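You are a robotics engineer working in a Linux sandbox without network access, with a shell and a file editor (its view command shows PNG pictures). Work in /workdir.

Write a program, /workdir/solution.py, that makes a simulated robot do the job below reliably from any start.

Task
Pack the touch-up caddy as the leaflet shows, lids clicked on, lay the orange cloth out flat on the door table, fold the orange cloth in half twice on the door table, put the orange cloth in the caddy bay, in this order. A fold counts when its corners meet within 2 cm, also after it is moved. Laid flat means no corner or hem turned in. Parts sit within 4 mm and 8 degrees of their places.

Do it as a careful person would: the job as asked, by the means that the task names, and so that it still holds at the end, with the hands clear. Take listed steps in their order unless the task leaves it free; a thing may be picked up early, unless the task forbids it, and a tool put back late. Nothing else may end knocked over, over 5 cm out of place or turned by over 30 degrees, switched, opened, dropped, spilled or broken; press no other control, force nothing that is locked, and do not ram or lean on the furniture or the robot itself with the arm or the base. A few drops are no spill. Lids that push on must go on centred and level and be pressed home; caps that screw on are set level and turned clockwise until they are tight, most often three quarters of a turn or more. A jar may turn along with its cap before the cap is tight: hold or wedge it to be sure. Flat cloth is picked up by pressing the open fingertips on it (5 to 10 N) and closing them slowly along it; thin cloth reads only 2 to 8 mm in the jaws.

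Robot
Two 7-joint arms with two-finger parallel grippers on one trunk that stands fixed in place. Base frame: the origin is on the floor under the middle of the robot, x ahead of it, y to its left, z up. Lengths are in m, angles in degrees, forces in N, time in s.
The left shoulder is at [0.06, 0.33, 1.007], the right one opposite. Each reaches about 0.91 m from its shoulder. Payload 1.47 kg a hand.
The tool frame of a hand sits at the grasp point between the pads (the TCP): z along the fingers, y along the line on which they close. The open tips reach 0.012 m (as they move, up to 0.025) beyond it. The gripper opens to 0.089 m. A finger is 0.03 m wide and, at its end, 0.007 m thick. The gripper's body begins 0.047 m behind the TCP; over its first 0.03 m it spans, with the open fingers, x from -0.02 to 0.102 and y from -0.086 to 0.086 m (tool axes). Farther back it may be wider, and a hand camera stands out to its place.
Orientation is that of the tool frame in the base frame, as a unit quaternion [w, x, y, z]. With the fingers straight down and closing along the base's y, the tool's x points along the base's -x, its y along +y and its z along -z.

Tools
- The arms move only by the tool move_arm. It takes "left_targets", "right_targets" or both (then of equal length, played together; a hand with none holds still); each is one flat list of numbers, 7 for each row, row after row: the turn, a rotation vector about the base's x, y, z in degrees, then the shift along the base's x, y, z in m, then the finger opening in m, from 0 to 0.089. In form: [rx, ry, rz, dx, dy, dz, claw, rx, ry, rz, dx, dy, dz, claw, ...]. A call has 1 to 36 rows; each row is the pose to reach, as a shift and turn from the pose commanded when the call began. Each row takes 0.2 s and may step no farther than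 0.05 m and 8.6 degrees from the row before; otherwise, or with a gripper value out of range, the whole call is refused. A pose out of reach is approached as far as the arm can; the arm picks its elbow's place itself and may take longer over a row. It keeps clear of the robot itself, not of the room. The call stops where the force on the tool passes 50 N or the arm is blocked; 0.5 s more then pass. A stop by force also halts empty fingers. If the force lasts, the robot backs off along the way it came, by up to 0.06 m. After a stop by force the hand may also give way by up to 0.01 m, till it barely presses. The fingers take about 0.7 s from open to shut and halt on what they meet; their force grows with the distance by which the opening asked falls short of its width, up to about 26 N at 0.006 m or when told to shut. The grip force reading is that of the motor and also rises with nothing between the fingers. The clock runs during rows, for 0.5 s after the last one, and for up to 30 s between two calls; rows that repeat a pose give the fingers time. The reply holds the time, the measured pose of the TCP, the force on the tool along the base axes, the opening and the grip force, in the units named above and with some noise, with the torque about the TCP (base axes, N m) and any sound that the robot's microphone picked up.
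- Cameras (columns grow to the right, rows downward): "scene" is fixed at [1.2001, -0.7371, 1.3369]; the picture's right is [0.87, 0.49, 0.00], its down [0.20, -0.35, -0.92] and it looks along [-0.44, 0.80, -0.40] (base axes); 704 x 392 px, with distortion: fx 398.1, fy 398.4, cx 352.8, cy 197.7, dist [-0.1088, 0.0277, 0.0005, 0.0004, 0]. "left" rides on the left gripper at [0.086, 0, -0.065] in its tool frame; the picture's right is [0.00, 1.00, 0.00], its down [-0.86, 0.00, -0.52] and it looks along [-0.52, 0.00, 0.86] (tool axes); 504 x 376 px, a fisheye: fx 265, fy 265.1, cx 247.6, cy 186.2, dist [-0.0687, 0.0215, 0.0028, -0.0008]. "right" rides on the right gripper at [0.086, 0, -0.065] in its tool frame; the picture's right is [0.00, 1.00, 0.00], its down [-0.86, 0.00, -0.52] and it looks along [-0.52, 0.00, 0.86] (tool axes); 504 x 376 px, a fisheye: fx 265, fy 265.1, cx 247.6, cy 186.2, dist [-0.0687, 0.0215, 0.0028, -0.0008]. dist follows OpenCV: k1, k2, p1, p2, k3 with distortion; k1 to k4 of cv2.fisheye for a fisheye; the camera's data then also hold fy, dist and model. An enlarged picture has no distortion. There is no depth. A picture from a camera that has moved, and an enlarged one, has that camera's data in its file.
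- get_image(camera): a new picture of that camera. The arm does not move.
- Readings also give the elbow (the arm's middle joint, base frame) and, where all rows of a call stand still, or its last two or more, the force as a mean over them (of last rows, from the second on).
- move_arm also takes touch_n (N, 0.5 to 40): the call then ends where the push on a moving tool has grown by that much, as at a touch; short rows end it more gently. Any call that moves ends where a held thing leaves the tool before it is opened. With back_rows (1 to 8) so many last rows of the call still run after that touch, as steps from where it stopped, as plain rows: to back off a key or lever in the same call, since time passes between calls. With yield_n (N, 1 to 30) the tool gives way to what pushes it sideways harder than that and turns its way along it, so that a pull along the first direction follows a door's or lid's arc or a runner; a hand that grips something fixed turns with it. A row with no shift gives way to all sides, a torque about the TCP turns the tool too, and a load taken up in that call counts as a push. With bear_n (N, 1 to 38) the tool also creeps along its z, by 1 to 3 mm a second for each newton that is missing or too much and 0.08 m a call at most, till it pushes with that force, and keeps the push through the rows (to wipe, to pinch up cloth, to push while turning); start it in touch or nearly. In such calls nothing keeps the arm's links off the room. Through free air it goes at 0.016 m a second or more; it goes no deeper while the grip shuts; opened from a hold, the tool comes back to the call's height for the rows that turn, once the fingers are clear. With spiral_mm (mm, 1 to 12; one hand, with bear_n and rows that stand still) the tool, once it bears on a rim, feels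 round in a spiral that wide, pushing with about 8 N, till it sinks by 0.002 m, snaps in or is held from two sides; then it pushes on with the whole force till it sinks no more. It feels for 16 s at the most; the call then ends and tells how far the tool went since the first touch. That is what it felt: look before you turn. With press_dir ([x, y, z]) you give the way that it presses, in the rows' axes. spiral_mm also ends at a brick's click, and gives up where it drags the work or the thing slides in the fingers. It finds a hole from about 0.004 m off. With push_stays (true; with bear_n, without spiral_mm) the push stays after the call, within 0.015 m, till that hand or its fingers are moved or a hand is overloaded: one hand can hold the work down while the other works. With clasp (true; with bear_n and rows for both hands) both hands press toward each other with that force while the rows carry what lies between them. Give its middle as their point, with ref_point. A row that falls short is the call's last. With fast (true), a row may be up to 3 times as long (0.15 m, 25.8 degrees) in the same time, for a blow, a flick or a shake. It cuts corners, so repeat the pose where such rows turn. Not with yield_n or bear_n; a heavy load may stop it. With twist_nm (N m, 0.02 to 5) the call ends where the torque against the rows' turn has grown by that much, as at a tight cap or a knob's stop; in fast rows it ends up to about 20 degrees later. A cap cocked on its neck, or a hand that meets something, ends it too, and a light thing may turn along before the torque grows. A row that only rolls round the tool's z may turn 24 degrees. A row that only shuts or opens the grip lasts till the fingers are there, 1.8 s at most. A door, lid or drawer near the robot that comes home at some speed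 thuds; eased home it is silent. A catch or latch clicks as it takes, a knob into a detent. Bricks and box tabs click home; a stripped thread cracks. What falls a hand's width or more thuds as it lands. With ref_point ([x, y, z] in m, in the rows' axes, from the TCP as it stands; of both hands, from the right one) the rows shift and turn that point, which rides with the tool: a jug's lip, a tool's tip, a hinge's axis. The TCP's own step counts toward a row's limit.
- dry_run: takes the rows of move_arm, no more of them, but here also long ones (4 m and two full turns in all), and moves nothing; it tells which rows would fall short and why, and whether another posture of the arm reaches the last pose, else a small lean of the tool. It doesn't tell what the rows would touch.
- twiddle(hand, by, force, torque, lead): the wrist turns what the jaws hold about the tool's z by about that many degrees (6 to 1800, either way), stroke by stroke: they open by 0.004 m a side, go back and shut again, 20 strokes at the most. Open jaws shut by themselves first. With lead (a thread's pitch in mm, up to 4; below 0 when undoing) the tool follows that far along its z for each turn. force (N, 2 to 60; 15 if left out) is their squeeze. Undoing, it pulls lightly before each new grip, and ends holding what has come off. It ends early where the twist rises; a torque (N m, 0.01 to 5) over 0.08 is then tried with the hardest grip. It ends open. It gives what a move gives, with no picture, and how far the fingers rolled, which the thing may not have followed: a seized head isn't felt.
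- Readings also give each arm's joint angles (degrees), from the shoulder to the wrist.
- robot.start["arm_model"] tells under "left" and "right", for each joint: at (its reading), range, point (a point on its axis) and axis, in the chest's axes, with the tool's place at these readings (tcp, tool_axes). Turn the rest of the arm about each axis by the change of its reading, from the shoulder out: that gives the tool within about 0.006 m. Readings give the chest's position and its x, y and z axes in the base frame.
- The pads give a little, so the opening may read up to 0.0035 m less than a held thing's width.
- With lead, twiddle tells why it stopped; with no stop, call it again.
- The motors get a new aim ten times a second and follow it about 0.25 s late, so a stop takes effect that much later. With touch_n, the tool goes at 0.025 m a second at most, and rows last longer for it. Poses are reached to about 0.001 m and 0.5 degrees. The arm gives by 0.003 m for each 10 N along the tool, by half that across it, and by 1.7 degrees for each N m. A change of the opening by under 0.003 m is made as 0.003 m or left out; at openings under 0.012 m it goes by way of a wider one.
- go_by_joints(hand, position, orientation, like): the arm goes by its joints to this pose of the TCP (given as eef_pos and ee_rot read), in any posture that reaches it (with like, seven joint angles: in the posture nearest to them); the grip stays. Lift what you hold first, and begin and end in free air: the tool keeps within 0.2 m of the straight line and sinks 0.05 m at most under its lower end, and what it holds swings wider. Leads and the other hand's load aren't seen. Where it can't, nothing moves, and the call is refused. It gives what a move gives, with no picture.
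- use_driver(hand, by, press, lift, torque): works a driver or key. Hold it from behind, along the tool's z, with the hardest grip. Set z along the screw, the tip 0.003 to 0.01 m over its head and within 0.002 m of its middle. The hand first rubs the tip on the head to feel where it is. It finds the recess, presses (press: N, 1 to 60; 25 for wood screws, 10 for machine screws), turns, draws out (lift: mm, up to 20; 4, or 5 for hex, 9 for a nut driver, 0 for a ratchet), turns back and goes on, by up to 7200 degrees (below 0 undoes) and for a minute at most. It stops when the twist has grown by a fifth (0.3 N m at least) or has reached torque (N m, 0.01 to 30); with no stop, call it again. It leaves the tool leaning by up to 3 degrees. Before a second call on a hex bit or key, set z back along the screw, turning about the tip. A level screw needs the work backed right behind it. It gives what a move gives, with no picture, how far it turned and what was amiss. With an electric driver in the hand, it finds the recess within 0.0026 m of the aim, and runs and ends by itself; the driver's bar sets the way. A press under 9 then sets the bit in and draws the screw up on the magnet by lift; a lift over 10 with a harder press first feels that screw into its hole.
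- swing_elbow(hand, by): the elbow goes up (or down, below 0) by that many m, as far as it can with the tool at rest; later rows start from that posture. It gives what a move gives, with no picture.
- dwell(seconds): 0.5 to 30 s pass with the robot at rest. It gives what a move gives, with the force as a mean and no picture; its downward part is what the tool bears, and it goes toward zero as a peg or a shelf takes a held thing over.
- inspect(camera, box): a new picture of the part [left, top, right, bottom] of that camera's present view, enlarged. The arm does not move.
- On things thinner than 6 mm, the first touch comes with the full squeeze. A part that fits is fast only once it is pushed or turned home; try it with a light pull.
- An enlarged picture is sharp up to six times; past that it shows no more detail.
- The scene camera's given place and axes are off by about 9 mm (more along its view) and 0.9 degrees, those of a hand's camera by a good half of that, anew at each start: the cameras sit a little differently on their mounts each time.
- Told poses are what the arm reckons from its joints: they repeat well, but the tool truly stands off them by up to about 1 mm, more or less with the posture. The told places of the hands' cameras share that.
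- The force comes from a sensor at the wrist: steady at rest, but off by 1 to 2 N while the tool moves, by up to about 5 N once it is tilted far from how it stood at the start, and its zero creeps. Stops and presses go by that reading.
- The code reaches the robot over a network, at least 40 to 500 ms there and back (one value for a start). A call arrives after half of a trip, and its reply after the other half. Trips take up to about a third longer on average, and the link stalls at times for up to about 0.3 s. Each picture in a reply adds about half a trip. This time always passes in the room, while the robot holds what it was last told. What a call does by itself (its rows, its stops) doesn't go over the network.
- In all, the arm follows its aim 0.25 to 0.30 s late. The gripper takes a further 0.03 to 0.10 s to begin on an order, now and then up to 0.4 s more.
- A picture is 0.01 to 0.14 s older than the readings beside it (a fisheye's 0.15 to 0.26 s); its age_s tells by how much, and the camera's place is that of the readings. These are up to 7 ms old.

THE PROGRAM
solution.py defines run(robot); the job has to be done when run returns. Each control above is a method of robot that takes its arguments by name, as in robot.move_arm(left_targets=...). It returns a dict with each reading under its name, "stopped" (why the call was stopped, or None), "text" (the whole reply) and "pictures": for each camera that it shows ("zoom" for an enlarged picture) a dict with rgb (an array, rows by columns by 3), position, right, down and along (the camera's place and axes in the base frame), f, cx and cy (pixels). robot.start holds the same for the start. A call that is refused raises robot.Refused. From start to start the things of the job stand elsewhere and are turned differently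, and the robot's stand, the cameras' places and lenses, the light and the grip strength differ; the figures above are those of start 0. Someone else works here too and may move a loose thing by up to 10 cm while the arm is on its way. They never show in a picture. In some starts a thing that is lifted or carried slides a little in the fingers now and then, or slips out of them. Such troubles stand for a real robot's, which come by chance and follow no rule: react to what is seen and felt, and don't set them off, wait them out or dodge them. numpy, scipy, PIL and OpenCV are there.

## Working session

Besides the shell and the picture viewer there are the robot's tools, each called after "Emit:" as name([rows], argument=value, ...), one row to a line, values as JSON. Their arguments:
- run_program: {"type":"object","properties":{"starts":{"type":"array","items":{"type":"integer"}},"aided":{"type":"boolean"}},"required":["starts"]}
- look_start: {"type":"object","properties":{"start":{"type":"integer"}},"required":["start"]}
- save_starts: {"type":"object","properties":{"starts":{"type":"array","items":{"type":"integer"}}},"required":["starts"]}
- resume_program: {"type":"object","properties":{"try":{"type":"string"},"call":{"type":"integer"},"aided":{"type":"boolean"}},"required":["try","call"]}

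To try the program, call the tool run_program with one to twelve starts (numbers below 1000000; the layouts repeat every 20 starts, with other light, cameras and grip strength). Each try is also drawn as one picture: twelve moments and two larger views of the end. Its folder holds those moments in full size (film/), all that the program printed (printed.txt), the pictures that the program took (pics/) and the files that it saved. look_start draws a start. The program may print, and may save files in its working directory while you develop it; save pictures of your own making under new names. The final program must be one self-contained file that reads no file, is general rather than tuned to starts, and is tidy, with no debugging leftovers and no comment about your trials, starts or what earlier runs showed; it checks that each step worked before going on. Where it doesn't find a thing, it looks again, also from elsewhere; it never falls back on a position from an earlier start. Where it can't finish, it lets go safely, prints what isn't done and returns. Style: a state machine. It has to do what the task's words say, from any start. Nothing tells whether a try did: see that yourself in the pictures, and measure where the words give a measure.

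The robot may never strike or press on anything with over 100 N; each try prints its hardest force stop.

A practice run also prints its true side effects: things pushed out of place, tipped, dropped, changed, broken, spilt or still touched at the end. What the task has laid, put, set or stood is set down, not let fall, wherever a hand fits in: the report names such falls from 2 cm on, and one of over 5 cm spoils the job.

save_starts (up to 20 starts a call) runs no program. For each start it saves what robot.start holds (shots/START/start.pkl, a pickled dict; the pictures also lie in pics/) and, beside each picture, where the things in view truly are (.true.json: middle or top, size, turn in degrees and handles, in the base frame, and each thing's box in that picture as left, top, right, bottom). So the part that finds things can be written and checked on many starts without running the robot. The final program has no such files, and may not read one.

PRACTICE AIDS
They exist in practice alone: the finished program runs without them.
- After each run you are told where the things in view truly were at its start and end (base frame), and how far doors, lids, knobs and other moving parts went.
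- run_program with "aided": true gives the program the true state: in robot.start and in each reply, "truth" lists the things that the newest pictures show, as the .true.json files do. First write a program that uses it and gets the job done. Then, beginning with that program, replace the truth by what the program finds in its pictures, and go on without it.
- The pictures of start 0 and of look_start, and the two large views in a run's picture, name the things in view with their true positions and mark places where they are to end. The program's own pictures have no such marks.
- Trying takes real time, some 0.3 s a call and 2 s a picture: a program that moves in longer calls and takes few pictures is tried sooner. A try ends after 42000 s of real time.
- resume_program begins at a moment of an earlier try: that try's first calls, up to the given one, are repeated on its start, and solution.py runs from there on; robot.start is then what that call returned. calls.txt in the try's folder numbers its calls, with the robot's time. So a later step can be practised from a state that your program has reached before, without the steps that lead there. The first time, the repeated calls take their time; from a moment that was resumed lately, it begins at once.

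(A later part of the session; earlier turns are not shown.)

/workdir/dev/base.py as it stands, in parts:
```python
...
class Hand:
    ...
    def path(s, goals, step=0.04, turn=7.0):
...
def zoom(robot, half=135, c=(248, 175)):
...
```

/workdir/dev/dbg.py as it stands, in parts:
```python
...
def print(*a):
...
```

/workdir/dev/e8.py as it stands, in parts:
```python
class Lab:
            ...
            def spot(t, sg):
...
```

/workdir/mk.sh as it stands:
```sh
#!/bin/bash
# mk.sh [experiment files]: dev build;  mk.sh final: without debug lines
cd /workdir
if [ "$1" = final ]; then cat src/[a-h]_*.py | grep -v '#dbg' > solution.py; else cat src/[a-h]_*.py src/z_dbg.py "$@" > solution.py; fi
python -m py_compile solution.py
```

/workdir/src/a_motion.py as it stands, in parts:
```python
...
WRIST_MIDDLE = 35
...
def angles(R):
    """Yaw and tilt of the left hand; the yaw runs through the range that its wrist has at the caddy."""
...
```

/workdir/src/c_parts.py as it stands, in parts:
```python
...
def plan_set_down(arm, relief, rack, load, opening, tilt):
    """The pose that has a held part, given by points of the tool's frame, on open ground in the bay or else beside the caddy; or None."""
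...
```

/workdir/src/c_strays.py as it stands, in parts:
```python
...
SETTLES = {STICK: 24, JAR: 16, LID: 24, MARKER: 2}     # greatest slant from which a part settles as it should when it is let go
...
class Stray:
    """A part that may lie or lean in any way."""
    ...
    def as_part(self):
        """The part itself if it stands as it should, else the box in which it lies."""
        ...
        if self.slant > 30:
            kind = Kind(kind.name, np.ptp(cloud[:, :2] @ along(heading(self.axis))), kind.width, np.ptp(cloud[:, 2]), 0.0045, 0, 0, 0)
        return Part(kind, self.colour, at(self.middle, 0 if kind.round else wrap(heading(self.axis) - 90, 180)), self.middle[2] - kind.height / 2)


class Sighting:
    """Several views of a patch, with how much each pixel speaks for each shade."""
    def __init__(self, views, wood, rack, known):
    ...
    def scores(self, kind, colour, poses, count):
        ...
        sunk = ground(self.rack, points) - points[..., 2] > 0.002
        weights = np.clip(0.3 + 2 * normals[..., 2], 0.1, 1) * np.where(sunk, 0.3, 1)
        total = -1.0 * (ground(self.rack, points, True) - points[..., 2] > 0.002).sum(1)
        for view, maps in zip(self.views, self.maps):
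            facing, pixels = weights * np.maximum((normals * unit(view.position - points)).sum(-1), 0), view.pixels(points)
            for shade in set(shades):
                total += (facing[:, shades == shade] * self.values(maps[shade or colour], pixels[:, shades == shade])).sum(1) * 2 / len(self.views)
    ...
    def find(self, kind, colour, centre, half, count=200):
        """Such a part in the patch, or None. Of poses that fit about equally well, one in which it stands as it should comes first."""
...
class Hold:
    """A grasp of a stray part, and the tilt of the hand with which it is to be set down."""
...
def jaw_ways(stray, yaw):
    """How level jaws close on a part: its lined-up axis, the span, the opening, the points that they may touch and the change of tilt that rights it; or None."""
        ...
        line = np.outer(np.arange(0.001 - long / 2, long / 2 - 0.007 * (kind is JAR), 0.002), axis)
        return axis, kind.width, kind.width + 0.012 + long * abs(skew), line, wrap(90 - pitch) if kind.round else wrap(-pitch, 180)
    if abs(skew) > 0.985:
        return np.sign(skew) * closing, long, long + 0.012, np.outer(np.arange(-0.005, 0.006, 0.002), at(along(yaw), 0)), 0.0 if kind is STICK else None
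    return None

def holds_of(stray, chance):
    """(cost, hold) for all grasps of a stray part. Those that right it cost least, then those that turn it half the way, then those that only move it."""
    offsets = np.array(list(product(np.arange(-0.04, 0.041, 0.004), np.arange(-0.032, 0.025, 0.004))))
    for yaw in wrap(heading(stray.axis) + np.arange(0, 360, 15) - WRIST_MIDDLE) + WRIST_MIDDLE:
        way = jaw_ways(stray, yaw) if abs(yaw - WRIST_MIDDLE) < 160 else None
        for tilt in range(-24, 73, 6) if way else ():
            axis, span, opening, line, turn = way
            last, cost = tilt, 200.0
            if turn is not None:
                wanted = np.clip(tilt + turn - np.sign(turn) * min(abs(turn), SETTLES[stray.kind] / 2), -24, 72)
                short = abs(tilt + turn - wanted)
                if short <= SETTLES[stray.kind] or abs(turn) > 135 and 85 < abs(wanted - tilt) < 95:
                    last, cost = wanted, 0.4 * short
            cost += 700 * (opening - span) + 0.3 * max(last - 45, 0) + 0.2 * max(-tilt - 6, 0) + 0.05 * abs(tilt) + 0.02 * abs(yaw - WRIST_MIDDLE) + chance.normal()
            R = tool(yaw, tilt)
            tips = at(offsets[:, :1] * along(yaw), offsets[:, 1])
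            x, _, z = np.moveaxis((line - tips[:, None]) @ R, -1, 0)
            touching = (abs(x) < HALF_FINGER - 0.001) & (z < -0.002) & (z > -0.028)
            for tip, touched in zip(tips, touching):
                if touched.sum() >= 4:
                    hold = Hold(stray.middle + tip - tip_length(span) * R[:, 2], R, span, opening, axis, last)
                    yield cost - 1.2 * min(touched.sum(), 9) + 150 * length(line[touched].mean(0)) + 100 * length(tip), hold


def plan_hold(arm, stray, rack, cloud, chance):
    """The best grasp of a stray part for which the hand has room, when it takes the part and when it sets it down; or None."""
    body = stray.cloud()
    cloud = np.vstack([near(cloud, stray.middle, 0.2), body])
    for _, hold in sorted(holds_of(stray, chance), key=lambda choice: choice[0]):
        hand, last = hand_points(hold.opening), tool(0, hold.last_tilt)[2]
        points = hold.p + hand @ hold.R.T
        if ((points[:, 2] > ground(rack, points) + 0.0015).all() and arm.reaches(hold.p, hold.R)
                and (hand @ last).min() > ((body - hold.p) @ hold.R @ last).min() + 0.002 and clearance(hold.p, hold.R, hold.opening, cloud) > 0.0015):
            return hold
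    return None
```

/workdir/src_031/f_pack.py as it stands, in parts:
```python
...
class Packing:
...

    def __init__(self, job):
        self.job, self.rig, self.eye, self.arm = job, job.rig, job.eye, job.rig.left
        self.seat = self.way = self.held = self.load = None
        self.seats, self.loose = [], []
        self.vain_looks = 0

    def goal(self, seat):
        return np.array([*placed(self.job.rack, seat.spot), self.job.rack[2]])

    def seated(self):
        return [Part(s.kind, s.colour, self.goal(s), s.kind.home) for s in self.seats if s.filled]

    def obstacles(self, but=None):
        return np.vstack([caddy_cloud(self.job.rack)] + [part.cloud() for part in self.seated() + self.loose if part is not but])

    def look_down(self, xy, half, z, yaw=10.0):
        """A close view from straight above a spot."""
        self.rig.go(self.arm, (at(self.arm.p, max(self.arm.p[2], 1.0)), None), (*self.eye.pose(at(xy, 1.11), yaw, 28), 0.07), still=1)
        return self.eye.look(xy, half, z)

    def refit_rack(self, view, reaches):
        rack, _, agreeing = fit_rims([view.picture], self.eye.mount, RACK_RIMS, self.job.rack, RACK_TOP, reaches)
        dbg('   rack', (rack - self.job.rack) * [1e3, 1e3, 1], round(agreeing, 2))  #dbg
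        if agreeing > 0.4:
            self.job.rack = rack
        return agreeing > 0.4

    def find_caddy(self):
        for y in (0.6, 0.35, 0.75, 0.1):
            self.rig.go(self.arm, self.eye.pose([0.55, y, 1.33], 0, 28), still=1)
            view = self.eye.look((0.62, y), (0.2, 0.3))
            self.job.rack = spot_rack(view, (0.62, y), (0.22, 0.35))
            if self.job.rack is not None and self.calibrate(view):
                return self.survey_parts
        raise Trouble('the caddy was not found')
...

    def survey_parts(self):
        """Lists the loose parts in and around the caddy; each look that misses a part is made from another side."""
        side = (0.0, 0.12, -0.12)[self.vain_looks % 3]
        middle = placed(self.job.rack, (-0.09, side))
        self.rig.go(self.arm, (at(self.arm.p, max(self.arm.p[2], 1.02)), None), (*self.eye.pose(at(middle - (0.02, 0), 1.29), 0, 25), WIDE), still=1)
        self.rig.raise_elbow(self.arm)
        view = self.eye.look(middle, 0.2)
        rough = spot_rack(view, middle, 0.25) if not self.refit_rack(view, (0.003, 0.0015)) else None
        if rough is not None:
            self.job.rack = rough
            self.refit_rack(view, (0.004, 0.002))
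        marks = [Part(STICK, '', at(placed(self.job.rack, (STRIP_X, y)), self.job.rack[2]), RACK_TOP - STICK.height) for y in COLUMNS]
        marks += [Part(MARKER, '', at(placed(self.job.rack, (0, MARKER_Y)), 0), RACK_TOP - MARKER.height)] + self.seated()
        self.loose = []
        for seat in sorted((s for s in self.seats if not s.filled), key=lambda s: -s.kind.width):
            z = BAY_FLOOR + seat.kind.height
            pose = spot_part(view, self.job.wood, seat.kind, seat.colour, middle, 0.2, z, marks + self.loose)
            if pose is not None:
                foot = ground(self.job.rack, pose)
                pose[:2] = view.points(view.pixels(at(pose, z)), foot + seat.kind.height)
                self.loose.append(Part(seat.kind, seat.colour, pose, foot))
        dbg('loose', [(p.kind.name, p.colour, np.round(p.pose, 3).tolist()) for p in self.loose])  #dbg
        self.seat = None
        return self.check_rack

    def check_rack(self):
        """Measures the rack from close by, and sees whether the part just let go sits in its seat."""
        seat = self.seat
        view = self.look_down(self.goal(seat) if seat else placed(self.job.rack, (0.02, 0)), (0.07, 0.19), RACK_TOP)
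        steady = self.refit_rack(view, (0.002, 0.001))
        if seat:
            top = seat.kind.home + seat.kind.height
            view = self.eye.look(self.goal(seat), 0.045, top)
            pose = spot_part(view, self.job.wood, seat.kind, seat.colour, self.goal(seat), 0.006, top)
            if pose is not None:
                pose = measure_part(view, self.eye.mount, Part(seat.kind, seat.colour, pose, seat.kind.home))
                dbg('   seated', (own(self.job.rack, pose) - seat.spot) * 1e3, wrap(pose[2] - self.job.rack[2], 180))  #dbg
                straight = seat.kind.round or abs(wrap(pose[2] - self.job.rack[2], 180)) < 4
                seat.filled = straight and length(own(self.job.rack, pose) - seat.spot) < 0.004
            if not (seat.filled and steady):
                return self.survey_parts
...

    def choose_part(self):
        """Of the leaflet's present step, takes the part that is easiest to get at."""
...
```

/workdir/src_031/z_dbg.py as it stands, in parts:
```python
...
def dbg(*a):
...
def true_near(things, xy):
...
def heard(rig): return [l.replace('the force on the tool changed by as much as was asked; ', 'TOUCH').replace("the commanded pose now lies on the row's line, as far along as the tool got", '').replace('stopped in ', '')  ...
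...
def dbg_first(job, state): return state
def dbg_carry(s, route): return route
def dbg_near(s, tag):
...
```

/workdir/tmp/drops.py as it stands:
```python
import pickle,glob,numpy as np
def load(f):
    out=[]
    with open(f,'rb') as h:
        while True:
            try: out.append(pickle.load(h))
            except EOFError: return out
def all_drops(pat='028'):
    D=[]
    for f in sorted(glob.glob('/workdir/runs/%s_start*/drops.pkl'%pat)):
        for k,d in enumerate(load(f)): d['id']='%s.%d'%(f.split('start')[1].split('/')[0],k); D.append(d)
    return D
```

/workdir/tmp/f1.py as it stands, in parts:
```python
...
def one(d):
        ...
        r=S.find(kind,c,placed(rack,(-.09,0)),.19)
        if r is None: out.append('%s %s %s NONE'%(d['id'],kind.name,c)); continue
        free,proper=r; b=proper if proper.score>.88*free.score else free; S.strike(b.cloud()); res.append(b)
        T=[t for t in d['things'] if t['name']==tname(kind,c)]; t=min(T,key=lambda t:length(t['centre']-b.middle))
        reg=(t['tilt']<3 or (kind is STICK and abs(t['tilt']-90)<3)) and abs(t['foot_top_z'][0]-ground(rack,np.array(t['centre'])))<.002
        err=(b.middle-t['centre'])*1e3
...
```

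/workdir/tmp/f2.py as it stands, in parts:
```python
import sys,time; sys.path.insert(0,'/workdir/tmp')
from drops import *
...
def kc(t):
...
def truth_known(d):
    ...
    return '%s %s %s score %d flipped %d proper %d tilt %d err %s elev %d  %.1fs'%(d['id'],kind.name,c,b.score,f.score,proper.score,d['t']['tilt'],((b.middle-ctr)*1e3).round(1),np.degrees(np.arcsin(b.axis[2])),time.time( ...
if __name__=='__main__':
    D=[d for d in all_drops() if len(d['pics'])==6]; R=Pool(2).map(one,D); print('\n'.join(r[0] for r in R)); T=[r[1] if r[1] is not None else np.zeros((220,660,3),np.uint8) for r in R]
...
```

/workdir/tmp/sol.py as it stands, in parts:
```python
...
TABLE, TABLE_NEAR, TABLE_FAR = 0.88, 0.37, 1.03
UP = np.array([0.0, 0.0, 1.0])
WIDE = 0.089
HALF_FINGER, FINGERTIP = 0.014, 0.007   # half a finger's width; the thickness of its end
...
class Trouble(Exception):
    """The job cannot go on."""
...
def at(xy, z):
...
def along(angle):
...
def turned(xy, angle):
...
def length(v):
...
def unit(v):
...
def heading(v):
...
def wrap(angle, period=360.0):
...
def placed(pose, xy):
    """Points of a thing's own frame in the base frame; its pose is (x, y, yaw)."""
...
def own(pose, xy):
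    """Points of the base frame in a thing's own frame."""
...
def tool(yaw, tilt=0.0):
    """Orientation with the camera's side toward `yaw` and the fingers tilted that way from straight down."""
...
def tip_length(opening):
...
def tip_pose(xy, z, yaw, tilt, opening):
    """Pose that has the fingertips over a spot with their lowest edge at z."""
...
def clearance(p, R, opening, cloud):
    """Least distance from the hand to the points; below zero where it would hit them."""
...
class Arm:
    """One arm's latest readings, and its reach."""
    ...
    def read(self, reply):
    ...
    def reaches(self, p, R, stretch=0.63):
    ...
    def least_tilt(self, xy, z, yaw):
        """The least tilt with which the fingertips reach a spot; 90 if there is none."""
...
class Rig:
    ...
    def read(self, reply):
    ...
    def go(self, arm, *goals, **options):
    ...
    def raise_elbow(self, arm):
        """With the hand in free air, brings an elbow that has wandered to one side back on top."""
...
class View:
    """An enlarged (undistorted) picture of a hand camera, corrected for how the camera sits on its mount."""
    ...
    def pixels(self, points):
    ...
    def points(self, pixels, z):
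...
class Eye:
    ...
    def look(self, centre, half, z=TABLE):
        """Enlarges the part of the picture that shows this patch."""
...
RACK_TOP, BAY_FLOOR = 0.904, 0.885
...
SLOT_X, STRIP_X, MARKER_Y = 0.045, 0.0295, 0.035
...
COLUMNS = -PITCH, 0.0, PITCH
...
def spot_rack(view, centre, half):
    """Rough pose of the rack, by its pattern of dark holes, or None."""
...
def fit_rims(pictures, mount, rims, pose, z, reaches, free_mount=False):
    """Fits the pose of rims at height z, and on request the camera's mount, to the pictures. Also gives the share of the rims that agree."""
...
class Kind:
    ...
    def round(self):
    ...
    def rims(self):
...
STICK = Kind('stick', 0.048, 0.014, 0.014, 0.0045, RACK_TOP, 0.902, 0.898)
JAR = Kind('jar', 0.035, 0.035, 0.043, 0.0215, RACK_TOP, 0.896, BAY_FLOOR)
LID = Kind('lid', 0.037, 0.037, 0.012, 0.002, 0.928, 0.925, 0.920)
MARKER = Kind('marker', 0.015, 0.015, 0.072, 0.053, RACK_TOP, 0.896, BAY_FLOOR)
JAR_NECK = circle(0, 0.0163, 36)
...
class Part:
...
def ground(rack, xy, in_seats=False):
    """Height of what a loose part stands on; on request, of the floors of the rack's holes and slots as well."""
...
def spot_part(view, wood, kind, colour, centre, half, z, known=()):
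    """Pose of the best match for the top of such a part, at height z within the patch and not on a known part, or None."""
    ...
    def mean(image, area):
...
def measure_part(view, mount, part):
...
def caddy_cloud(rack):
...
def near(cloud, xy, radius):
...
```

```bash
cd /workdir; python - <<'E'
def sub(path, old, new, count=1):
    s=open(path).read(); assert s.count(old)>=1, (path, old[:60]); open(path,'w').write(s.replace(old,new,count))
f='src/c_strays.py'
sub(f,"0.0045, 0, 0, 0)","0.0045, RACK_TOP, RACK_TOP, RACK_TOP)")
sub(f,"wrap(90 - pitch) if kind.round","wrap(70 - pitch) + 20 if kind.round")
sub(f,"0.0 if kind is STICK else None","0.0 if stray.slant < 10 else None")
s=open(f).read(); a=s.index('def holds_of')
s=s[:a]+'''def holds_of(stray, chance):
    """(cost, hold) for all grasps of a stray part. Those that right it cost least, then those that turn it half the way, then those that only move it."""
    offsets = np.array(list(product(np.arange(-0.04, 0.041, 0.004), np.arange(-0.031, 0.025, 0.002))))
    body, settles = stray.cloud() - stray.middle, SETTLES[stray.kind]
    for yaw in wrap(heading(stray.axis) + np.arange(0, 360, 15) - WRIST_MIDDLE) + WRIST_MIDDLE:
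        way = jaw_ways(stray, yaw) if abs(yaw - WRIST_MIDDLE) < 160 else None
        for tilt in range(-24, 73, 6) if way else ():
            axis, span, opening, line, turn = way
            last, cost = tilt, 200.0
            if turn is not None:
                wanted = np.clip(tilt + turn - np.clip(turn, -settles / 2, settles / 2), -24, 72)
                short = abs(tilt + turn - wanted)
                if short <= settles or abs(turn) > 135 and 85 < abs(wanted - tilt) < 95:
                    last, cost = wanted, 0.4 * short
            cost += 700 * (opening - span) + 0.3 * max(last - 45, 0) + 0.2 * max(-tilt - 6, 0) + 0.05 * abs(tilt) + 0.02 * abs(yaw - WRIST_MIDDLE) + chance.normal()
            R, tips = tool(yaw, tilt), at(offsets[:, :1] * along(yaw), offsets[:, 1])
            x, _, z = np.moveaxis((line - tips[:, None]) @ R, -1, 0)
            touching = (abs(x) < HALF_FINGER - 0.002) & (z < -0.001) & (z > -0.028)
            places, hand = tips - tip_length(span) * R[:, 2], hand_points(span) @ R.T
            spare = np.min([places @ up + (hand @ up).min() - (body @ up).min() for up in (UP, R @ tool(0, last)[2])], 0)
            for i in np.flatnonzero((touching.sum(1) > 3) & (spare > 0.002)):
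                worth = 1.2 * min(touching[i].sum(), 9) + 400 * min(spare[i], 0.006) - 150 * length(line[touching[i]].mean(0)) - 100 * length(tips[i])
                yield cost - worth, Hold(stray.middle + places[i], R, span, opening, axis, last)


def plan_hold(arm, stray, rack, cloud, chance):
    """The best grasp of a stray part for which the hand has room, or None."""
    cloud = np.vstack([near(cloud, stray.middle, 0.2), stray.cloud()])
    for _, hold in sorted(holds_of(stray, chance), key=lambda choice: choice[0]):
        if arm.reaches(hold.p, hold.R) and clearance(hold.p, hold.R, hold.opening, cloud) > 0.0015:
            hand = hold.p + hand_points(hold.span) @ hold.R.T
            if (hand[:, 2] > ground(rack, hand) + 0.001).all():
                return hold
    return None
'''
open(f,'w').write(s)

f='src/f_pack.py'
s=open(f).read()
def between(s, a, b, new):
    i=s.index(a); j=s.index(b) if b else len(s); return s[:i]+new+s[j:]
s=between(s,"    def __init__(self, job):","    def refit_rack",'''    def __init__(self, job):
        self.job, self.rig, self.eye, self.arm = job, job.rig, job.eye, job.rig.left
        self.seats, self.loose, self.strays = [], [], []
        self.doubtful, self.overview = [], None    # parts that are not where they were; the view that showed it
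        self.seat = self.way = None                # the seat being filled, and how
        self.span = self.opening = self.load = self.held = None   # of the part in the hand
        self.refused = []                          # where lids that did not go on were set down
        self.facing = UP                           # the top of the stray part that was set down last
        self.vain_looks = self.rescues = 0
        self.chance = np.random.default_rng(0)

    def goal(self, seat):
        return np.array([*placed(self.job.rack, seat.spot), self.job.rack[2]])

    def known(self):
        return [Part(s.kind, s.colour, self.goal(s), s.kind.home) for s in self.seats if s.filled] + self.loose + self.strays

    def obstacles(self, but=None):
        return np.vstack([caddy_cloud(self.job.rack)] + [part.cloud() for part in self.known() if part is not but])

    def travel(self, p, R, claw, *then, **options):
        """Rises over the parts and goes to a pose, turning the way round that the wrist can."""
        high = at(self.arm.p, max(self.arm.p[2], 1.0))
        halfway = tool(*(angles(self.arm.R) + angles(R)) / 2)
        return self.rig.go(self.arm, (high, None), ((high + p) / 2, halfway), (p, R, claw), *then, **options)

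    # ---- looking

    def look_down(self, xy, half, z, yaw=10.0):
        """A close view from straight above a spot."""
        self.travel(*self.eye.pose(at(xy, 1.11), yaw, 28), 0.07, still=1)
        return self.eye.look(xy, half, z)

''')
s=between(s,"    def survey_parts","    def check_rack",'''    def survey_parts(self):
        """Lists the loose parts in and around the caddy; each look that misses a part is made from another side."""
        job, first = self.job, self.overview is None
        middle = placed(job.rack, ((-0.09, 0), (-0.09, 0.14), (-0.09, -0.14), (0.08, 0))[self.vain_looks % 4])
        self.travel(*self.eye.pose(at(middle - (0.02, 0), 1.29), 0, 25), WIDE, still=1)
        self.rig.raise_elbow(self.arm)
        view = self.eye.look(middle, 0.22)
        rough = spot_rack(view, middle, 0.3) if not self.refit_rack(view, (0.003, 0.0015)) else None
        if rough is not None:
            job.rack = rough
            self.refit_rack(view, (0.004, 0.002))
        self.loose = [part for part in self.loose if spot_part(view, job.wood, part.kind, part.colour, part.pose, 0.005, part.top) is not None]
        self.overview, self.seat, self.strays, self.doubtful = (view, middle), None, [], []
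        marks = [Part(STICK, '', at(placed(job.rack, (STRIP_X, y)), job.rack[2]), RACK_TOP - STICK.height) for y in COLUMNS]
        marks += [Part(MARKER, '', at(placed(job.rack, (0, MARKER_Y)), 0), RACK_TOP - MARKER.height)] + self.known()
        lacking = Counter((s.kind, s.colour) for s in self.seats if not s.filled) - Counter((part.kind, part.colour) for part in self.loose)
        for kind, colour in sorted(lacking.elements(), key=lambda sort: -sort[0].width):
            z = BAY_FLOOR + kind.height
            pose = spot_part(view, job.wood, kind, colour, middle, 0.22, z, marks)
            if pose is not None:
                foot = ground(job.rack, pose)
                pose[:2] = view.points(view.pixels(at(pose, z)), foot + kind.height)
                marks.append(Part(kind, colour, pose, foot))
            if first and pose is not None:
                self.loose.append(marks[-1])
            else:
                self.doubtful.append((kind, colour, pose))
        dbg('loose', [(p.kind.name[0], p.colour[:2], np.round(p.pose[:2], 3).tolist()) for p in self.loose] if first else len(self.loose), 'doubt', [(k.name, c, p) for k, c, p in self.doubtful])  #dbg
        return self.examine if self.doubtful else self.check_rack

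    def sight(self, views, kind, colour, centre, half):
        return Sighting(views, self.job.wood, self.job.rack, self.known()).find(kind, colour, centre, half)

    def sight_closely(self, kind, colour, xy):
        views = []
        for aside in ((-0.02, -0.08), (-0.08, 0), (-0.02, 0.08)):
            self.travel(*self.eye.pose(at(xy[:2] + aside, 1.13), 10, 28), WIDE, still=1)
            views.append(self.eye.look(xy, 0.07, RACK_TOP))
        dbg_views(self, views, kind, colour, xy)  #dbg
        return self.sight(views, kind, colour, xy, 0.03)

    def examine(self):
        """Looks from three sides at a part that has moved or fallen: it may stand as it should, sit in its seat, or have strayed."""
        kind, colour, guess = self.doubtful.pop(0)
        stray = self.sight_closely(kind, colour, guess) if guess is not None else None
        if not stray:
            view, middle = self.overview
            stray = self.sight([view], kind, colour, middle, 0.22)
            stray = stray and self.sight_closely(kind, colour, stray.middle)
        if stray:
            part = stray.as_part()
            seat = min((s for s in self.seats if (s.kind, s.colour, s.filled) == (kind, colour, False)), key=lambda s: length(self.goal(s)[:2] - part.pose[:2]))
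            if stray.slant < 7 and length(at(self.goal(seat), kind.home + 0.002 * (kind is LID)) - at(part.pose, part.foot)) < 0.0035:
                self.seat = seat
            elif stray.slant < 1 and abs(part.foot - ground(self.job.rack, part.pose)) < 0.001:
                self.loose.append(part)
            else:
                stray.axis = -stray.axis if kind is LID and stray.slant > 70 and stray.axis @ self.facing < 0 else stray.axis
                self.strays.append(stray)
            dbg('   EXAMINED', kind.name, colour, stray.middle, stray.axis, 'seat' if self.seat else 'stray' if stray in self.strays else 'loose', true_near(self.eye.truth, stray.middle))  #dbg
        if self.doubtful:
            return self.examine
        return self.press_lid if self.seat and self.seat.kind is LID else self.check_rack

''')
s=between(s,"    def choose_part",None,'''    # ---- taking

    def choose_part(self):
        """Sees to stray parts first. Of the leaflet's present step, it takes the part that is easiest to get at."""
        waiting = [s for s in self.seats if not s.filled]
        if not waiting:
            return self.job.standing.note_place
        step = [s for s in waiting if s.kind is waiting[0].kind and s.tries < 9]
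        if not step or self.rescues > 20:
            raise Trouble(f'the {waiting[0].colour} {waiting[0].kind.name} could not be packed')
        for stray in self.strays:
            hold = plan_hold(self.arm, stray, self.job.rack, self.obstacles(stray), self.chance)
            if hold:
                return self.take_stray(stray, hold)
            if self.nudge(stray.as_part(), stray.as_part().pose, self.obstacles(stray)):
                return self.survey_parts
        choices = [(plan_transfer(self.arm, part, self.goal(seat), self.obstacles(part)), seat)
                   for seat in step for part in self.loose if part.kind is seat.kind and part.colour == seat.colour]
        if not choices:
            self.vain_looks += 1
            step[0].tries += 1
            return self.survey_parts
        self.way, self.seat = max(choices, key=lambda choice: choice[0].merit - 0.02 * length(choice[0].part.pose[:2] - self.goal(choice[1])[:2]))
        self.seat.tries += 1
        self.vain_looks = 0
        return self.take_part

    def grasp(self, p, R, span, opening, body, slack):
        """Comes down around the points of a part and shuts the fingers. Lets go again unless they hold something of its width."""
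        rig, arm = self.rig, self.arm
        over = p + (body[:, 2].max() - (p + hand_points(opening) @ R.T)[:, 2].min() + 0.008) * UP
        blocked = self.travel(at(p, max(over[2], 1.0)), R, opening, (over, R))
        blocked = blocked or rig.go(arm, (p, R), step=0.005, touch_n=4) or arm.p[2] > p[2] + 0.002
        if not blocked:
            rig.go(arm, (None, None, span - 0.008))
        dbg('   held', blocked, arm.width, (arm.p - p) * 1e3, arm.force)  #dbg
        self.span, self.opening, self.load = arm.width, opening, (body - arm.p) @ arm.R
        if blocked or abs(arm.width - span) > slack:
            self.release()
            return False
        return True

    def release(self):
        self.rig.go(self.arm, (None, None, self.opening), (None, None), (self.arm.p + 0.03 * UP, None))

    def take_part(self):
        arm, part = self.arm, self.way.part
        dbg('==', part.kind.name, part.colour, self.rig.reply['time_s'])  #dbg
        self.loose.remove(part)
        view = self.look_down(part.pose, 0.05, part.top, self.way.take_yaw)
        pose = spot_part(view, self.job.wood, part.kind, part.colour, part.pose, 0.008, part.top)
        if pose is None:
            dbg('   GONE')  #dbg
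            return self.survey_parts
        part.pose = pose
        part.pose = measure_part(view, self.eye.mount, part)
        self.way = way = plan_transfer(arm, part, self.goal(self.seat), self.obstacles())
        dbg('   at', part.pose, 'room %.4f' % way.room, way.turn, way.tilt, round(way.shift, 3), round(way.take_yaw), true_near(self.eye.truth, part.pose))  #dbg
        if way.room < 0.001:
            if self.nudge(part, self.goal(self.seat), self.obstacles()):
                return self.survey_parts
            return self.move_part(part, UP if part.kind.round else at(along(part.pose[2] + 90), 0))
        if not self.grasp(*way.hand(part.pose, part.foot, way.take_yaw), way.span, way.opening, part.cloud(), 0.002):
            return self.survey_parts
        self.held = (at(part.pose, part.foot) - arm.p) @ arm.R * (1, 0, 1), arm.R
        return self.seat_part

    def nudge(self, part, goal, cloud):
        """Slides a part that the fingers cannot get around into the open. False if there is no way."""
        rig, arm = self.rig, self.arm
        nudge = plan_nudge(arm, part, goal, cloud)
        if nudge:
            (p, R), shift = nudge
            self.rescues += 1
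            self.travel(at(p, 1.0), R, 0, (p + 0.012 * UP, R))
            rig.go(arm, (p - 0.004 * UP, R), step=0.004, touch_n=2)
            dbg('   nudge', shift, (arm.p - p) * 1e3, arm.force)  #dbg
            rig.go(arm, (arm.p + shift, None), step=0.005, bear_n=2.5, press_dir=[0, 0, -1])
            rig.go(arm, (arm.p + 0.03 * UP, None))
        return bool(nudge)

    def move_part(self, part, axis):
        """Deals with a part that cannot go straight into its seat as with a stray one that has this axis."""
        stray = Stray(part.kind, part.colour, at(part.pose, part.foot + part.kind.height / 2), axis, 0.0)
        hold = plan_hold(self.arm, stray, self.job.rack, self.obstacles(), self.chance)
        return self.take_stray(stray, hold) if hold else self.survey_parts

    def take_stray(self, stray, hold):
        """Takes a stray part, rights it as far as the wrist allows, and sets it down in the open."""
        dbg('== STRAY', stray.kind.name, stray.colour, self.rig.reply['time_s'], angles(hold.R), hold.span, hold.opening, hold.last_tilt)  #dbg
        self.rescues += 1
        self.strays, stray.axis = [other for other in self.strays if other is not stray], hold.axis
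        if self.grasp(hold.p, hold.R, hold.span, hold.opening, stray.cloud(), 0.005):
            self.opening = hold.span + 0.012
            self.set_down(hold.last_tilt)
            self.facing = self.arm.R @ hold.R.T @ hold.axis
        return self.survey_parts

    # ---- carrying and seating

    def holds(self):
        return abs(self.arm.width - self.span) < 0.002

    def holding(self, xy, z, yaw):
        """Hand pose that has the held part's foot there."""
        foot, taken = self.held
        R = Rot.from_euler('z', yaw - 90 - heading(taken[:, 1]), degrees=True).as_matrix() @ taken
        return at(xy, z) - R @ foot, R

    def foot(self):
        return self.arm.p + self.arm.R @ self.held[0]

    def carry(self, relief, end, gate, margin):
        """Takes the held part to just over a pose, no higher than the things on the way ask for. False if it was lost or stopped."""
        arm = self.arm
        route = plan_carry(relief, np.vstack([self.load, hand_points(self.span)]), (arm.p, arm.R), end, gate, margin)
        route = dbg_carry(self, route)  #dbg
        stopped = self.rig.go(arm, *route, step=0.025)
        if stopped: dbg('   CARRY', stopped[:60], self.arm.width)  #dbg
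        return not stopped and self.holds()

    def set_down(self, tilt):
        """Lowers the held part on to open ground, with the hand at that tilt, and lets go."""
        rig, arm, relief = self.rig, self.arm, Relief(self.job.rack, self.obstacles())
        end = plan_set_down(arm, relief, self.job.rack, self.load, self.opening, tilt)
        if end and self.holds():
            self.carry(relief, end, (arm.p[:2] + end[0][:2]) / 2, 0.012)
        if self.holds():
            rig.go(arm, (arm.p + (TABLE - 0.012 - (arm.p + self.load @ arm.R.T)[:, 2].min()) * UP, None), step=0.004, touch_n=3)
        dbg('   set down', end and (end[0], angles(end[1]), (arm.p - end[0]) * 1e3), self.holds())  #dbg
        self.release()

    def seat_part(self):
        """Lowers the part into its seat; where it lands on the rim, it is lifted and tried a little aside."""
        rig, arm, rack, kind, goal = self.rig, self.arm, self.job.rack, self.seat.kind, self.goal(self.seat)
        end = self.holding(goal, kind.mouth + 0.002, self.way.leave_yaw)
        gate = end[0][:2] + placed(rack, (-0.065, self.seat.spot[1])) - goal[:2]
        if not self.carry(Relief(rack, self.obstacles()), end, gate, 0.008):
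            return self.put_down
        bottom = kind.mouth - 0.004 if kind is STICK else kind.home
        rig.go(arm, end, step=0.005, touch_n=3)
        for count, peck in enumerate(self.PECKS):
            aim = goal[:2] + turned(peck, goal[2])
            aside = at(aim - self.foot()[:2], 0)
            if count:
                rig.go(arm, (arm.p + 0.003 * UP, None))
            rig.go(arm, (arm.p + aside, None), (arm.p + aside + (bottom - self.foot()[2]) * UP, None), step=0.004, touch_n=3)
            if count in (0, 16) or self.foot()[2] < kind.entered: dbg('   peck', count, (self.foot() - at(goal, kind.mouth)) * 1e3, arm.width, str(heard(rig))[:40])  #dbg
            if not self.holds():
                break
            if self.foot()[2] < kind.entered:
                self.release()
                return self.press_lid if kind is LID else self.check_rack
        return self.put_down

    def put_down(self):
        """Sets a part that would not go in down, so that it can be taken afresh. A lid that fails twice is upside down and is turned over."""
        part, held = self.way.part, self.holds()
        dbg('   PUT DOWN', self.arm.width)  #dbg
        self.set_down(self.way.tilt)
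        if held and part.kind is LID:
            twice = any(length(part.pose[:2] - xy) < 0.01 for xy in self.refused)
            xy = (self.arm.p + self.arm.R @ self.load.mean(0))[:2]
            if twice:
                return self.move_part(Part(LID, part.colour, at(xy, 0), ground(self.job.rack, xy)), -UP)
            self.refused.append(xy)
        return self.survey_parts

    def press_lid(self):
        """Presses on the lid's middle with the fingertips, harder and harder, until it snaps home. A lid that does not is taken off again."""
        rig, arm, goal, top = self.rig, self.arm, self.goal(self.seat), LID.home + LID.height
        yaw = angles(arm.R)[0]
        tilt = arm.least_tilt(goal[:2] + HALF_FINGER * along(yaw), top - 0.04, yaw)
        p, R = tip_pose(goal[:2] + min(0.004 * tilt, HALF_FINGER) * along(yaw), top, yaw, tilt, 0.008)
        for force in (24, 38, None):
            rig.go(arm, (p + 0.014 * UP, R, 0.008), (p + 0.007 * UP, R), still=1)
            if force:
                rig.go(arm, (None, None), still=force // 3, bear_n=force, press_dir=[0, 0, -1])
            else:
                rig.go(arm, (p - 0.036 * UP, None), step=0.003, still=1)
            dbg('   thumb', force, tilt, (arm.p - p) * 1e3, arm.force, heard(rig))  #dbg
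            home = 'snap' in rig.reply['text'] or 'click' in rig.reply['text']
            rig.go(arm, (arm.p + 0.055 * UP, None), step=0.015)
            if home:
                return self.check_rack
        return self.move_part(Part(LID, self.seat.colour, goal, LID.home + 0.002), UP)
''')
open(f,'w').write(s)
sub('src/z_dbg.py',"def dbg_carry","""def dbg_views(s, views, kind, colour, xy):
    with open('views.pkl', 'ab') as f: pickle.dump(dict(pics=[v.picture for v in views], kind=kind.name, colour=colour, xy=xy, things=s.eye.truth, mount=s.eye.mount, rack=s.job.rack, wood=s.job.wood, known=[(p.kind.name, p.colour, p.cloud()) for p in s.known()]), f)
def dbg_carry""")
E
grep -n "seated()" src/*; ./mk.sh; cp solution.py tmp/sol.py
cat > tmp/f3.py <<'E'
import sys,time; sys.path.insert(0,'/workdir/tmp')
from drops import *
from sol import *
import sol
from f2 import kc, truth_known
from multiprocessing import Pool
sol.dbg=lambda *a:None
def one(d):
    t0=time.time(); kind,c=kc(d['t']); ctr=np.array(d['t']['centre']); known=truth_known(d); arm=Arm('left'); rack=d['rack']
    views=[View(p,d['mount']) for p in d['pics'][3:]]
    b=Sighting(views,d['wood'],rack,known).find(kind,c,ctr+(.004,-.005,0),.03)
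    if b is None: return d['id']+' NONE'
    out='%s %s %s sc %d tilt %d/%d err %.1f own %s'%(d['id'],kind.name,c,b.score,d['t']['tilt'],b.slant,length(b.middle-ctr)*1e3,(own(rack,ctr)*1e3).round())
    cloud=np.vstack([caddy_cloud(rack)]+[p.cloud() for p in known]); t0=time.time()
    h=plan_hold(arm,b,rack,cloud,np.random.default_rng(0))
    if not h: return out+' NO HOLD %.1fs nudge %s'%(time.time()-t0, bool(plan_nudge(arm,b.as_part(),b.as_part().pose,cloud)))
    arm.p,arm.R=h.p,h.R; b.axis=h.axis; load=(b.cloud()-h.p)@h.R; rel=Relief(rack,cloud); t1=time.time()
    e=plan_set_down(arm,rel,rack,load,h.span+.012,h.last_tilt)
    out+=' | hold %s->%d open %d tip %s %.1fs'%(angles(h.R).round(),h.last_tilt,h.opening*1e3,((h.p+tip_length(h.span)*h.R[:,2]-b.middle)*1e3).round(),t1-t0)
    if not e: return out+' NO SPOT'
    r=plan_carry(rel,np.vstack([load,hand_points(h.span)]),(h.p,h.R),e,(h.p+e[0])[:2]/2,.012)
    ax=e[1]@h.R.T@h.axis
    return out+' | spot %s yaw %d rise %d maxh %d n %d %.1fs'%((own(rack,e[0]+e[1]@load.mean(0))*1e3).round(),angles(e[1])[0],np.degrees(np.arcsin(np.clip(ax[2],-1,1))),1e3*max((p+load@R.T)[:,2].min()-.885 for p,R in r),len(r),time.time()-t1)
if __name__=='__main__':
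    D=[d for d in all_drops() if len(d['pics'])==6]; print('\n'.join(Pool(2).map(one,D)))
E
cd tmp; python f3.py | sed 's/  */ /g'
```

```text
41.1 stick sage sc 519 tilt 33/31 err 1.6 own [-0. 6.] NO HOLD 0.7s nudge True
41.3 jar white sc 1219 tilt 90/90 err 2.2 own [-153. 53.] NO HOLD 1.7s nudge True
42.1 stick sage sc 571 tilt 90/0 err 1.2 own [-50. 9.] NO HOLD 0.4s nudge True
42.3 jar walnut sc 641 tilt 90/90 err 1.8 own [-67. 75.] NO HOLD 1.2s nudge True
42.4 jar white sc 724 tilt 0/0 err 11.5 own [-77. -65.] NO HOLD 3.8s nudge False
42.6 marker walnut sc 701 tilt 77/77 err 1.5 own [-91. 15.] NO HOLD 1.3s nudge True
43.6 marker walnut sc 807 tilt 89/89 err 1.2 own [-78. 26.] NO HOLD 0.5s nudge True
44.0 stick white sc 360 tilt 33/0 err 6.3 own [ 9. -65.] NO HOLD 0.4s nudge True
44.2 jar sage sc 568 tilt 90/177 err 4.6 own [-77. -31.] NO HOLD 5.6s nudge True
44.4 lid black sc 683 tilt 0/0 err 18.1 own [-2. 72.] NO HOLD 0.2s nudge False
45.0 stick white sc 452 tilt 33/35 err 3.8 own [ 7. -65.] NO HOLD 1.0s nudge True
45.2 jar sage sc 1047 tilt 90/89 err 2.1 own [-70. -46.] NO HOLD 1.2s nudge True
47.4 lid black sc 720 tilt 34/0 err 9.5 own [-41. -72.] NO HOLD 0.2s nudge True
47.5 lid black sc 638 tilt 180/0 err 1.9 own [-53. 60.] NO HOLD 0.2s nudge True
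51.2 jar white sc 1285 tilt 90/89 err 2.4 own [-65. -69.] NO HOLD 2.3s nudge True
53.4 jar white sc 982 tilt 90/89 err 1.7 own [-65. -74.] NO HOLD 1.3s nudge True
56.2 jar sage sc 958 tilt 90/90 err 2.2 own [-66. -4.] NO HOLD 1.3s nudge True
56.3 jar walnut sc 820 tilt 90/92 err 1.0 own [-150. 50.] NO HOLD 2.9s nudge True
```

```bash
cd /workdir; python - <<'E'
def sub(path, old, new, count=1):
    s=open(path).read(); assert s.count(old)>=1, (path, old[:60]); open(path,'w').write(s.replace(old,new,count))
f='src/c_strays.py'
sub(f,"np.vstack([near(cloud, stray.middle, 0.2), stray.cloud()])","near(cloud, stray.middle, 0.2)")
sub(f,"(touching.sum(1) > 3) & (spare > 0.002)","(touching.sum(1) > 3) & (z.min(1) > -0.055) & (spare > 0.002)")
E
./mk.sh; cp solution.py tmp/sol.py
cat > tmp/f4.py <<'E'
import sys,time; sys.path.insert(0,'/workdir/tmp')
from drops import *
from sol import *
import sol
from f2 import kc
from multiprocessing import Pool
L=[]
sol.dbg=lambda *a:L.append(a)
def clouds(d,but):
    out=[]
    for t in d['things']:
        if any(k in t['name'] for k in ('jar','stick','marker')) and t is not but and t!=but and t['tilt']<3:
            k,c=kc(t); out.append(Part(k,c,np.array([*t['centre'][:2],t['yaw']-90]),t['centre'][2]-k.height/2))
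    return out
def one(d):
    out=[]; views=[View(p,d['mount']) for p in d['pics'][3:]]
    for t in d['things']:
        if any(k in t['name'] for k in ('jar','stick','marker')) and length(np.subtract(t['centre'],d['t']['centre'])[:2])<0.05:
            kind,c=kc(t); ctr=np.array(t['centre']); L.clear()
            Sighting(views,d['wood'],d['rack'],clouds(d,t)).find(kind,c,ctr+(.004,-.005,0),.03)
            if not L: out.append('%s %s %s NONE'%(d['id'],kind.name,c)); continue
            b,p=L[0][3:]
            out.append('%s %s %s %s tilt %d z%d free %d/%d dz %d e%d proper %d e%d r %.2f'%('S' if t==d['t'] else 'r',kind.name,c,d['id'],t['tilt'],(t['foot_top_z'][0]-ground(d['rack'],ctr))*1e3,b[0],b[2],(b[1]-ctr)[2]*1e3,length(b[1]-ctr)*1e3,p[0],length(p[1]-ctr)*1e3,p[0]/b[0]))
    return out
if __name__=='__main__':
    D=[d for d in all_drops() if len(d['pics'])==6]; print('\n'.join(sorted(sum(Pool(2).map(one,D),[]))))
E
cd tmp; python f4.py
```

```text
42.4 lid black NONE
S jar sage 44.2 tilt 90 z-3 free 569/178 dz 2 e4 proper 218 e5 r 0.38
S jar sage 45.2 tilt 90 z-6 free 1047/90 dz -1 e2 proper 201 e5 r 0.19
S jar sage 56.2 tilt 90 z-1 free 958/90 dz -2 e2 proper 195 e4 r 0.20
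S jar walnut 42.3 tilt 90 z-5 free 642/91 dz -1 e1 proper 28 e5 r 0.04
S jar walnut 56.3 tilt 90 z-3 free 821/93 dz 0 e0 proper 177 e6 r 0.22
S jar white 41.3 tilt 90 z-7 free 1219/90 dz -2 e2 proper 778 e3 r 0.64
S jar white 42.4 tilt 0 z12 free 733/177 dz -9 e9 proper 725 e11 r 0.99
S jar white 51.2 tilt 90 z-4 free 1286/89 dz -1 e2 proper 749 e4 r 0.58
S jar white 53.4 tilt 90 z-5 free 983/89 dz -1 e1 proper 592 e4 r 0.60
S lid black 44.4 tilt 0 z18 free 740/4 dz -6 e6 proper 683 e18 r 0.92
S lid black 47.4 tilt 34 z-4 free 705/9 dz -6 e6 proper 721 e9 r 1.02
S lid black 47.5 tilt 180 z0 free 640/1 dz 0 e1 proper 638 e1 r 1.00
S marker walnut 42.6 tilt 77 z-4 free 701/78 dz -1 e1 proper -6 e82 r -0.01
S marker walnut 43.6 tilt 89 z-2 free 808/90 dz 0 e1 proper -55 e44 r -0.07
S stick sage 41.1 tilt 33 z-19 free 520/32 dz 1 e1 proper 413 e6 r 0.79
S stick sage 42.1 tilt 90 z0 free 571/0 dz 0 e1 proper 571 e1 r 1.00
S stick white 44.0 tilt 33 z-19 free 372/11 dz 4 e6 proper 361 e6 r 0.97
S stick white 45.0 tilt 33 z-19 free 453/35 dz 3 e3 proper 361 e7 r 0.80
r jar walnut 44.4 tilt 0 z-19 free -176/3 dz 16 e16 proper -198 e19 r 1.12
r jar white 47.4 tilt 0 z-19 free 539/124 dz 9 e13 proper 235 e19 r 0.44
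r jar white 56.3 tilt 0 z0 free 662/6 dz 0 e1 proper 640 e0 r 0.97
r lid black 42.4 tilt 0 z0 free 389/1 dz 0 e1 proper 383 e1 r 0.98
r lid black 42.6 tilt 180 z0 free -229/2 dz 0 e1 proper -229 e1 r 1.00
r stick walnut 44.4 tilt 0 z-6 free 537/2 dz 0 e1 proper 494 e6 r 0.92
```

```bash
cd /workdir; ls runs/028_start42/pics | head -8; head -c 600 runs/028_start42/pics/$(ls runs/028_start42/pics | grep zoom.json | sed -n 8p); echo; head -3 runs/028_start42/log.txt | cut -c1-200; cat dev/util.py | head -20
```

```text
000_left.json
000_left.png
000_right.json
000_right.png
000_scene.json
000_scene.png
006_zoom.json
006_zoom.png
{"position": [0.587, 0.6311, 1.1107], "right": [0.0048, -1.0, -0.0028], "down": [-0.9988, -0.005, 0.0488], "along": [-0.0488, 0.0026, -0.9988], "f": 925.9, "cx": 252.3, "cy": 303.4, "age_s": 0.222}
drops True
> get_ready 0.0
rack [ 0.654  0.631 -0.059] [-0.003 -0.002  0.014 -0.006  0.     0.007] 1.0048
import numpy as np, cv2, json, glob, pickle, sys
from PIL import Image
def load(f):
    c=json.load(open(f[:-4]+'.json'))
    c={k:(np.array(v) if isinstance(v,list) else v) for k,v in c.items()}
    c['rgb']=np.array(Image.open(f).convert('RGB')); return c
def tile(ims,cols,out='/workdir/tmp/z.png',scale=1.0):
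    ims=[np.dstack([i]*3) if i.ndim==2 else i for i in ims]
    h=max(i.shape[0] for i in ims); w=max(i.shape[1] for i in ims)
    W=np.zeros((h*((len(ims)+cols-1)//cols),w*min(cols,len(ims)),3),np.uint8)
    for k,i in enumerate(ims): W[k//cols*h:k//cols*h+i.shape[0],k%cols*w:k%cols*w+i.shape[1]]=np.clip(i,0,255)
    if scale!=1: W=cv2.resize(W,None,fx=scale,fy=scale,interpolation=cv2.INTER_AREA)
    Image.fromarray(W).save(out)
```

```bash
cd /workdir; python - <<'E'
def sub(path, old, new, count=1):
    s=open(path).read(); assert s.count(old)>=1, (path, old[:60]); open(path,'w').write(s.replace(old,new,count))
f='src/c_strays.py'
sub(f,"weights = np.clip(0.3 + 2 * normals[..., 2], 0.1, 1) * np.where(sunk, 0.3, 1)","weights = np.clip((1.0 if kind is LID else 0.3) + 2 * normals[..., 2], 0.1, 1) * np.where(sunk, 0.3, 1)")
sub(f,"""            facing, pixels = weights * np.maximum((normals * unit(view.position - points)).sum(-1), 0), view.pixels(points)
""","""            rays, pixels = view.position - points, view.pixels(points)
            facing = weights * np.maximum((normals * unit(rays)).sum(-1), 0) * ((view.position[2] - RACK_TOP) / rays[..., 2]) ** 2
""")
E
./mk.sh; cp solution.py tmp/sol.py; cd tmp; python f4.py | cut -d' ' -f1-12
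cat > f5.py <<'E'
import sys,re,glob; sys.path.insert(0,'/workdir/tmp'); sys.path.insert(0,'/workdir/dev')
from drops import *
from sol import *
from util import load as loadpic
from multiprocessing import Pool
K={'stick':STICK,'jar':JAR,'lid':LID,'marker':MARKER}
def one(r):
    txt=open(r+'/log.txt').read(); nums=lambda s:np.array(re.findall(r'-?\d+\.\d*',s),float)
    v=nums(re.search(r'^rack .*',txt,re.M).group(0)); mount=v[3:9]; out=[]
    pics=[(f,np.array(__import__('json').load(open(f[:-4]+'.json'))['position'])) for f in sorted(glob.glob(r+'/pics/*zoom.png'))]; used=0
    for m in re.finditer(r'== (\w+) (\w+) .*\n   at (\[.*?\]).*\(\[(.*?)\], .*, (\d+)\)',txt):
        kind=K[m.group(1)]; pose=nums(m.group(3)); c=nums(m.group(4))
        k=[i for i,(f,p) in enumerate(pics) if i>=used and length(p[:2]-pose[:2])<0.008 and abs(p[2]-1.11)<.005]
        if not k: continue
        used=k[0]+1; pic=loadpic(pics[k[0]][0]); top=c[2]+kind.height/2
        ag=[fit_rims([pic],mount,JAR_NECK if kind is JAR else kind.rims(),pose,top+dz,(0.003,0.0015))[2] for dz in (0,-.012,-.019)]
        out.append((kind.name,m.group(2),int(m.group(5)),*np.round(ag,2)))
    return out
if __name__=='__main__':
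    R=sum(Pool(2).map(one,glob.glob('/workdir/runs/028_start*')+glob.glob('/workdir/runs/023_start*')),[])
    for key in sorted({r[:2] for r in R}):
        A=np.array([r[3:] for r in R if r[:2]==key and r[2]<3]); print(key,len(A),'right: min/10%/med',np.percentile(A[:,0],(0,10,50)).round(2),'-12 med/max',np.percentile(A[:,1],(50,100)).round(2),'-19',np.percentile(A[:,2],(50,100)).round(2))
    print([r for r in R if r[2]>=3])
E
python f5.py
```

```text
42.4 lid black NONE
S jar sage 44.2 tilt 90 z-3 free 707/176 dz 2 e5
S jar sage 45.2 tilt 90 z-6 free 1164/89 dz -1 e1
S jar sage 56.2 tilt 90 z-1 free 1065/89 dz -1 e1
S jar walnut 42.3 tilt 90 z-5 free 722/91 dz 0 e1
S jar walnut 56.3 tilt 90 z-3 free 903/93 dz 0 e1
S jar white 41.3 tilt 90 z-7 free 1361/91 dz -1 e1
S jar white 42.4 tilt 0 z12 free 1031/6 dz 0 e0
S jar white 51.2 tilt 90 z-4 free 1434/90 dz 0 e1
S jar white 53.4 tilt 90 z-5 free 1110/88 dz 0 e1
S lid black 44.4 tilt 0 z18 free 950/3 dz 0 e0
S lid black 47.4 tilt 34 z-4 free 746/48 dz 0 e2
S lid black 47.5 tilt 180 z0 free 565/4 dz 0 e1
S marker walnut 42.6 tilt 77 z-4 free 703/78 dz 0 e1
S marker walnut 43.6 tilt 89 z-2 free 761/90 dz 0 e1
S stick sage 41.1 tilt 33 z-19 free 574/30 dz 0 e1
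S stick sage 42.1 tilt 90 z0 free 548/2 dz 0 e1
S stick white 44.0 tilt 33 z-19 free 415/15 dz 5 e6
S stick white 45.0 tilt 33 z-19 free 510/39 dz 4 e5
r jar walnut 44.4 tilt 0 z-19 free -233/3 dz 14 e14
r jar white 47.4 tilt 0 z-19 free 655/124 dz 11 e14
r jar white 56.3 tilt 0 z0 free 813/7 dz 1 e1
r lid black 42.4 tilt 0 z0 free 351/11 dz 3 e4
r lid black 42.6 tilt 180 z0 free -260/4 dz 0 e0
r stick walnut 44.4 tilt 0 z-6 free 581/1 dz 2 e2
('jar', 'sage') 28 right: min/10%/med [0.42 0.46 0.66] -12 med/max [1.03 1.03] -19 [0.69 1.03]
('jar', 'walnut') 25 right: min/10%/med [0.39 0.52 0.69] -12 med/max [1.03 1.03] -19 [1.03 1.03]
('jar', 'white') 31 right: min/10%/med [0.61 0.81 0.89] -12 med/max [0.69 1.03] -19 [0.78 0.89]
('lid', 'black') 68 right: min/10%/med [0.83 0.94 1.03] -12 med/max [0.98 1.03] -19 [0.93 1.03]
('marker', 'walnut') 24 right: min/10%/med [1.   1.03 1.03] -12 med/max [1.03 1.03] -19 [0.97 1.03]
('stick', 'sage') 38 right: min/10%/med [0.86 0.95 1.05] -12 med/max [0.84 0.95] -19 [0.68 1.  ]
('stick', 'walnut') 33 right: min/10%/med [0.59 0.91 1.  ] -12 med/max [0.91 1.  ] -19 [0.55 0.91]
('stick', 'white') 31 right: min/10%/med [1.05 1.05 1.05] -12 med/max [0.59 0.86] -19 [0.55 0.86]
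[('lid', 'black', 20, np.float64(0.94), np.float64(0.78), np.float64(1.0)), ('lid', 'black', 34, np.float64(0.89), np.float64(0.97), np.float64(0.72)), ('jar', 'white', 90, np.float64(0.5), np.float64(0.61), np.float64(0.72)), ('jar', 'white', 90, np.float64(0.64), np.float64(0.61), np.float64(0.56))]
```

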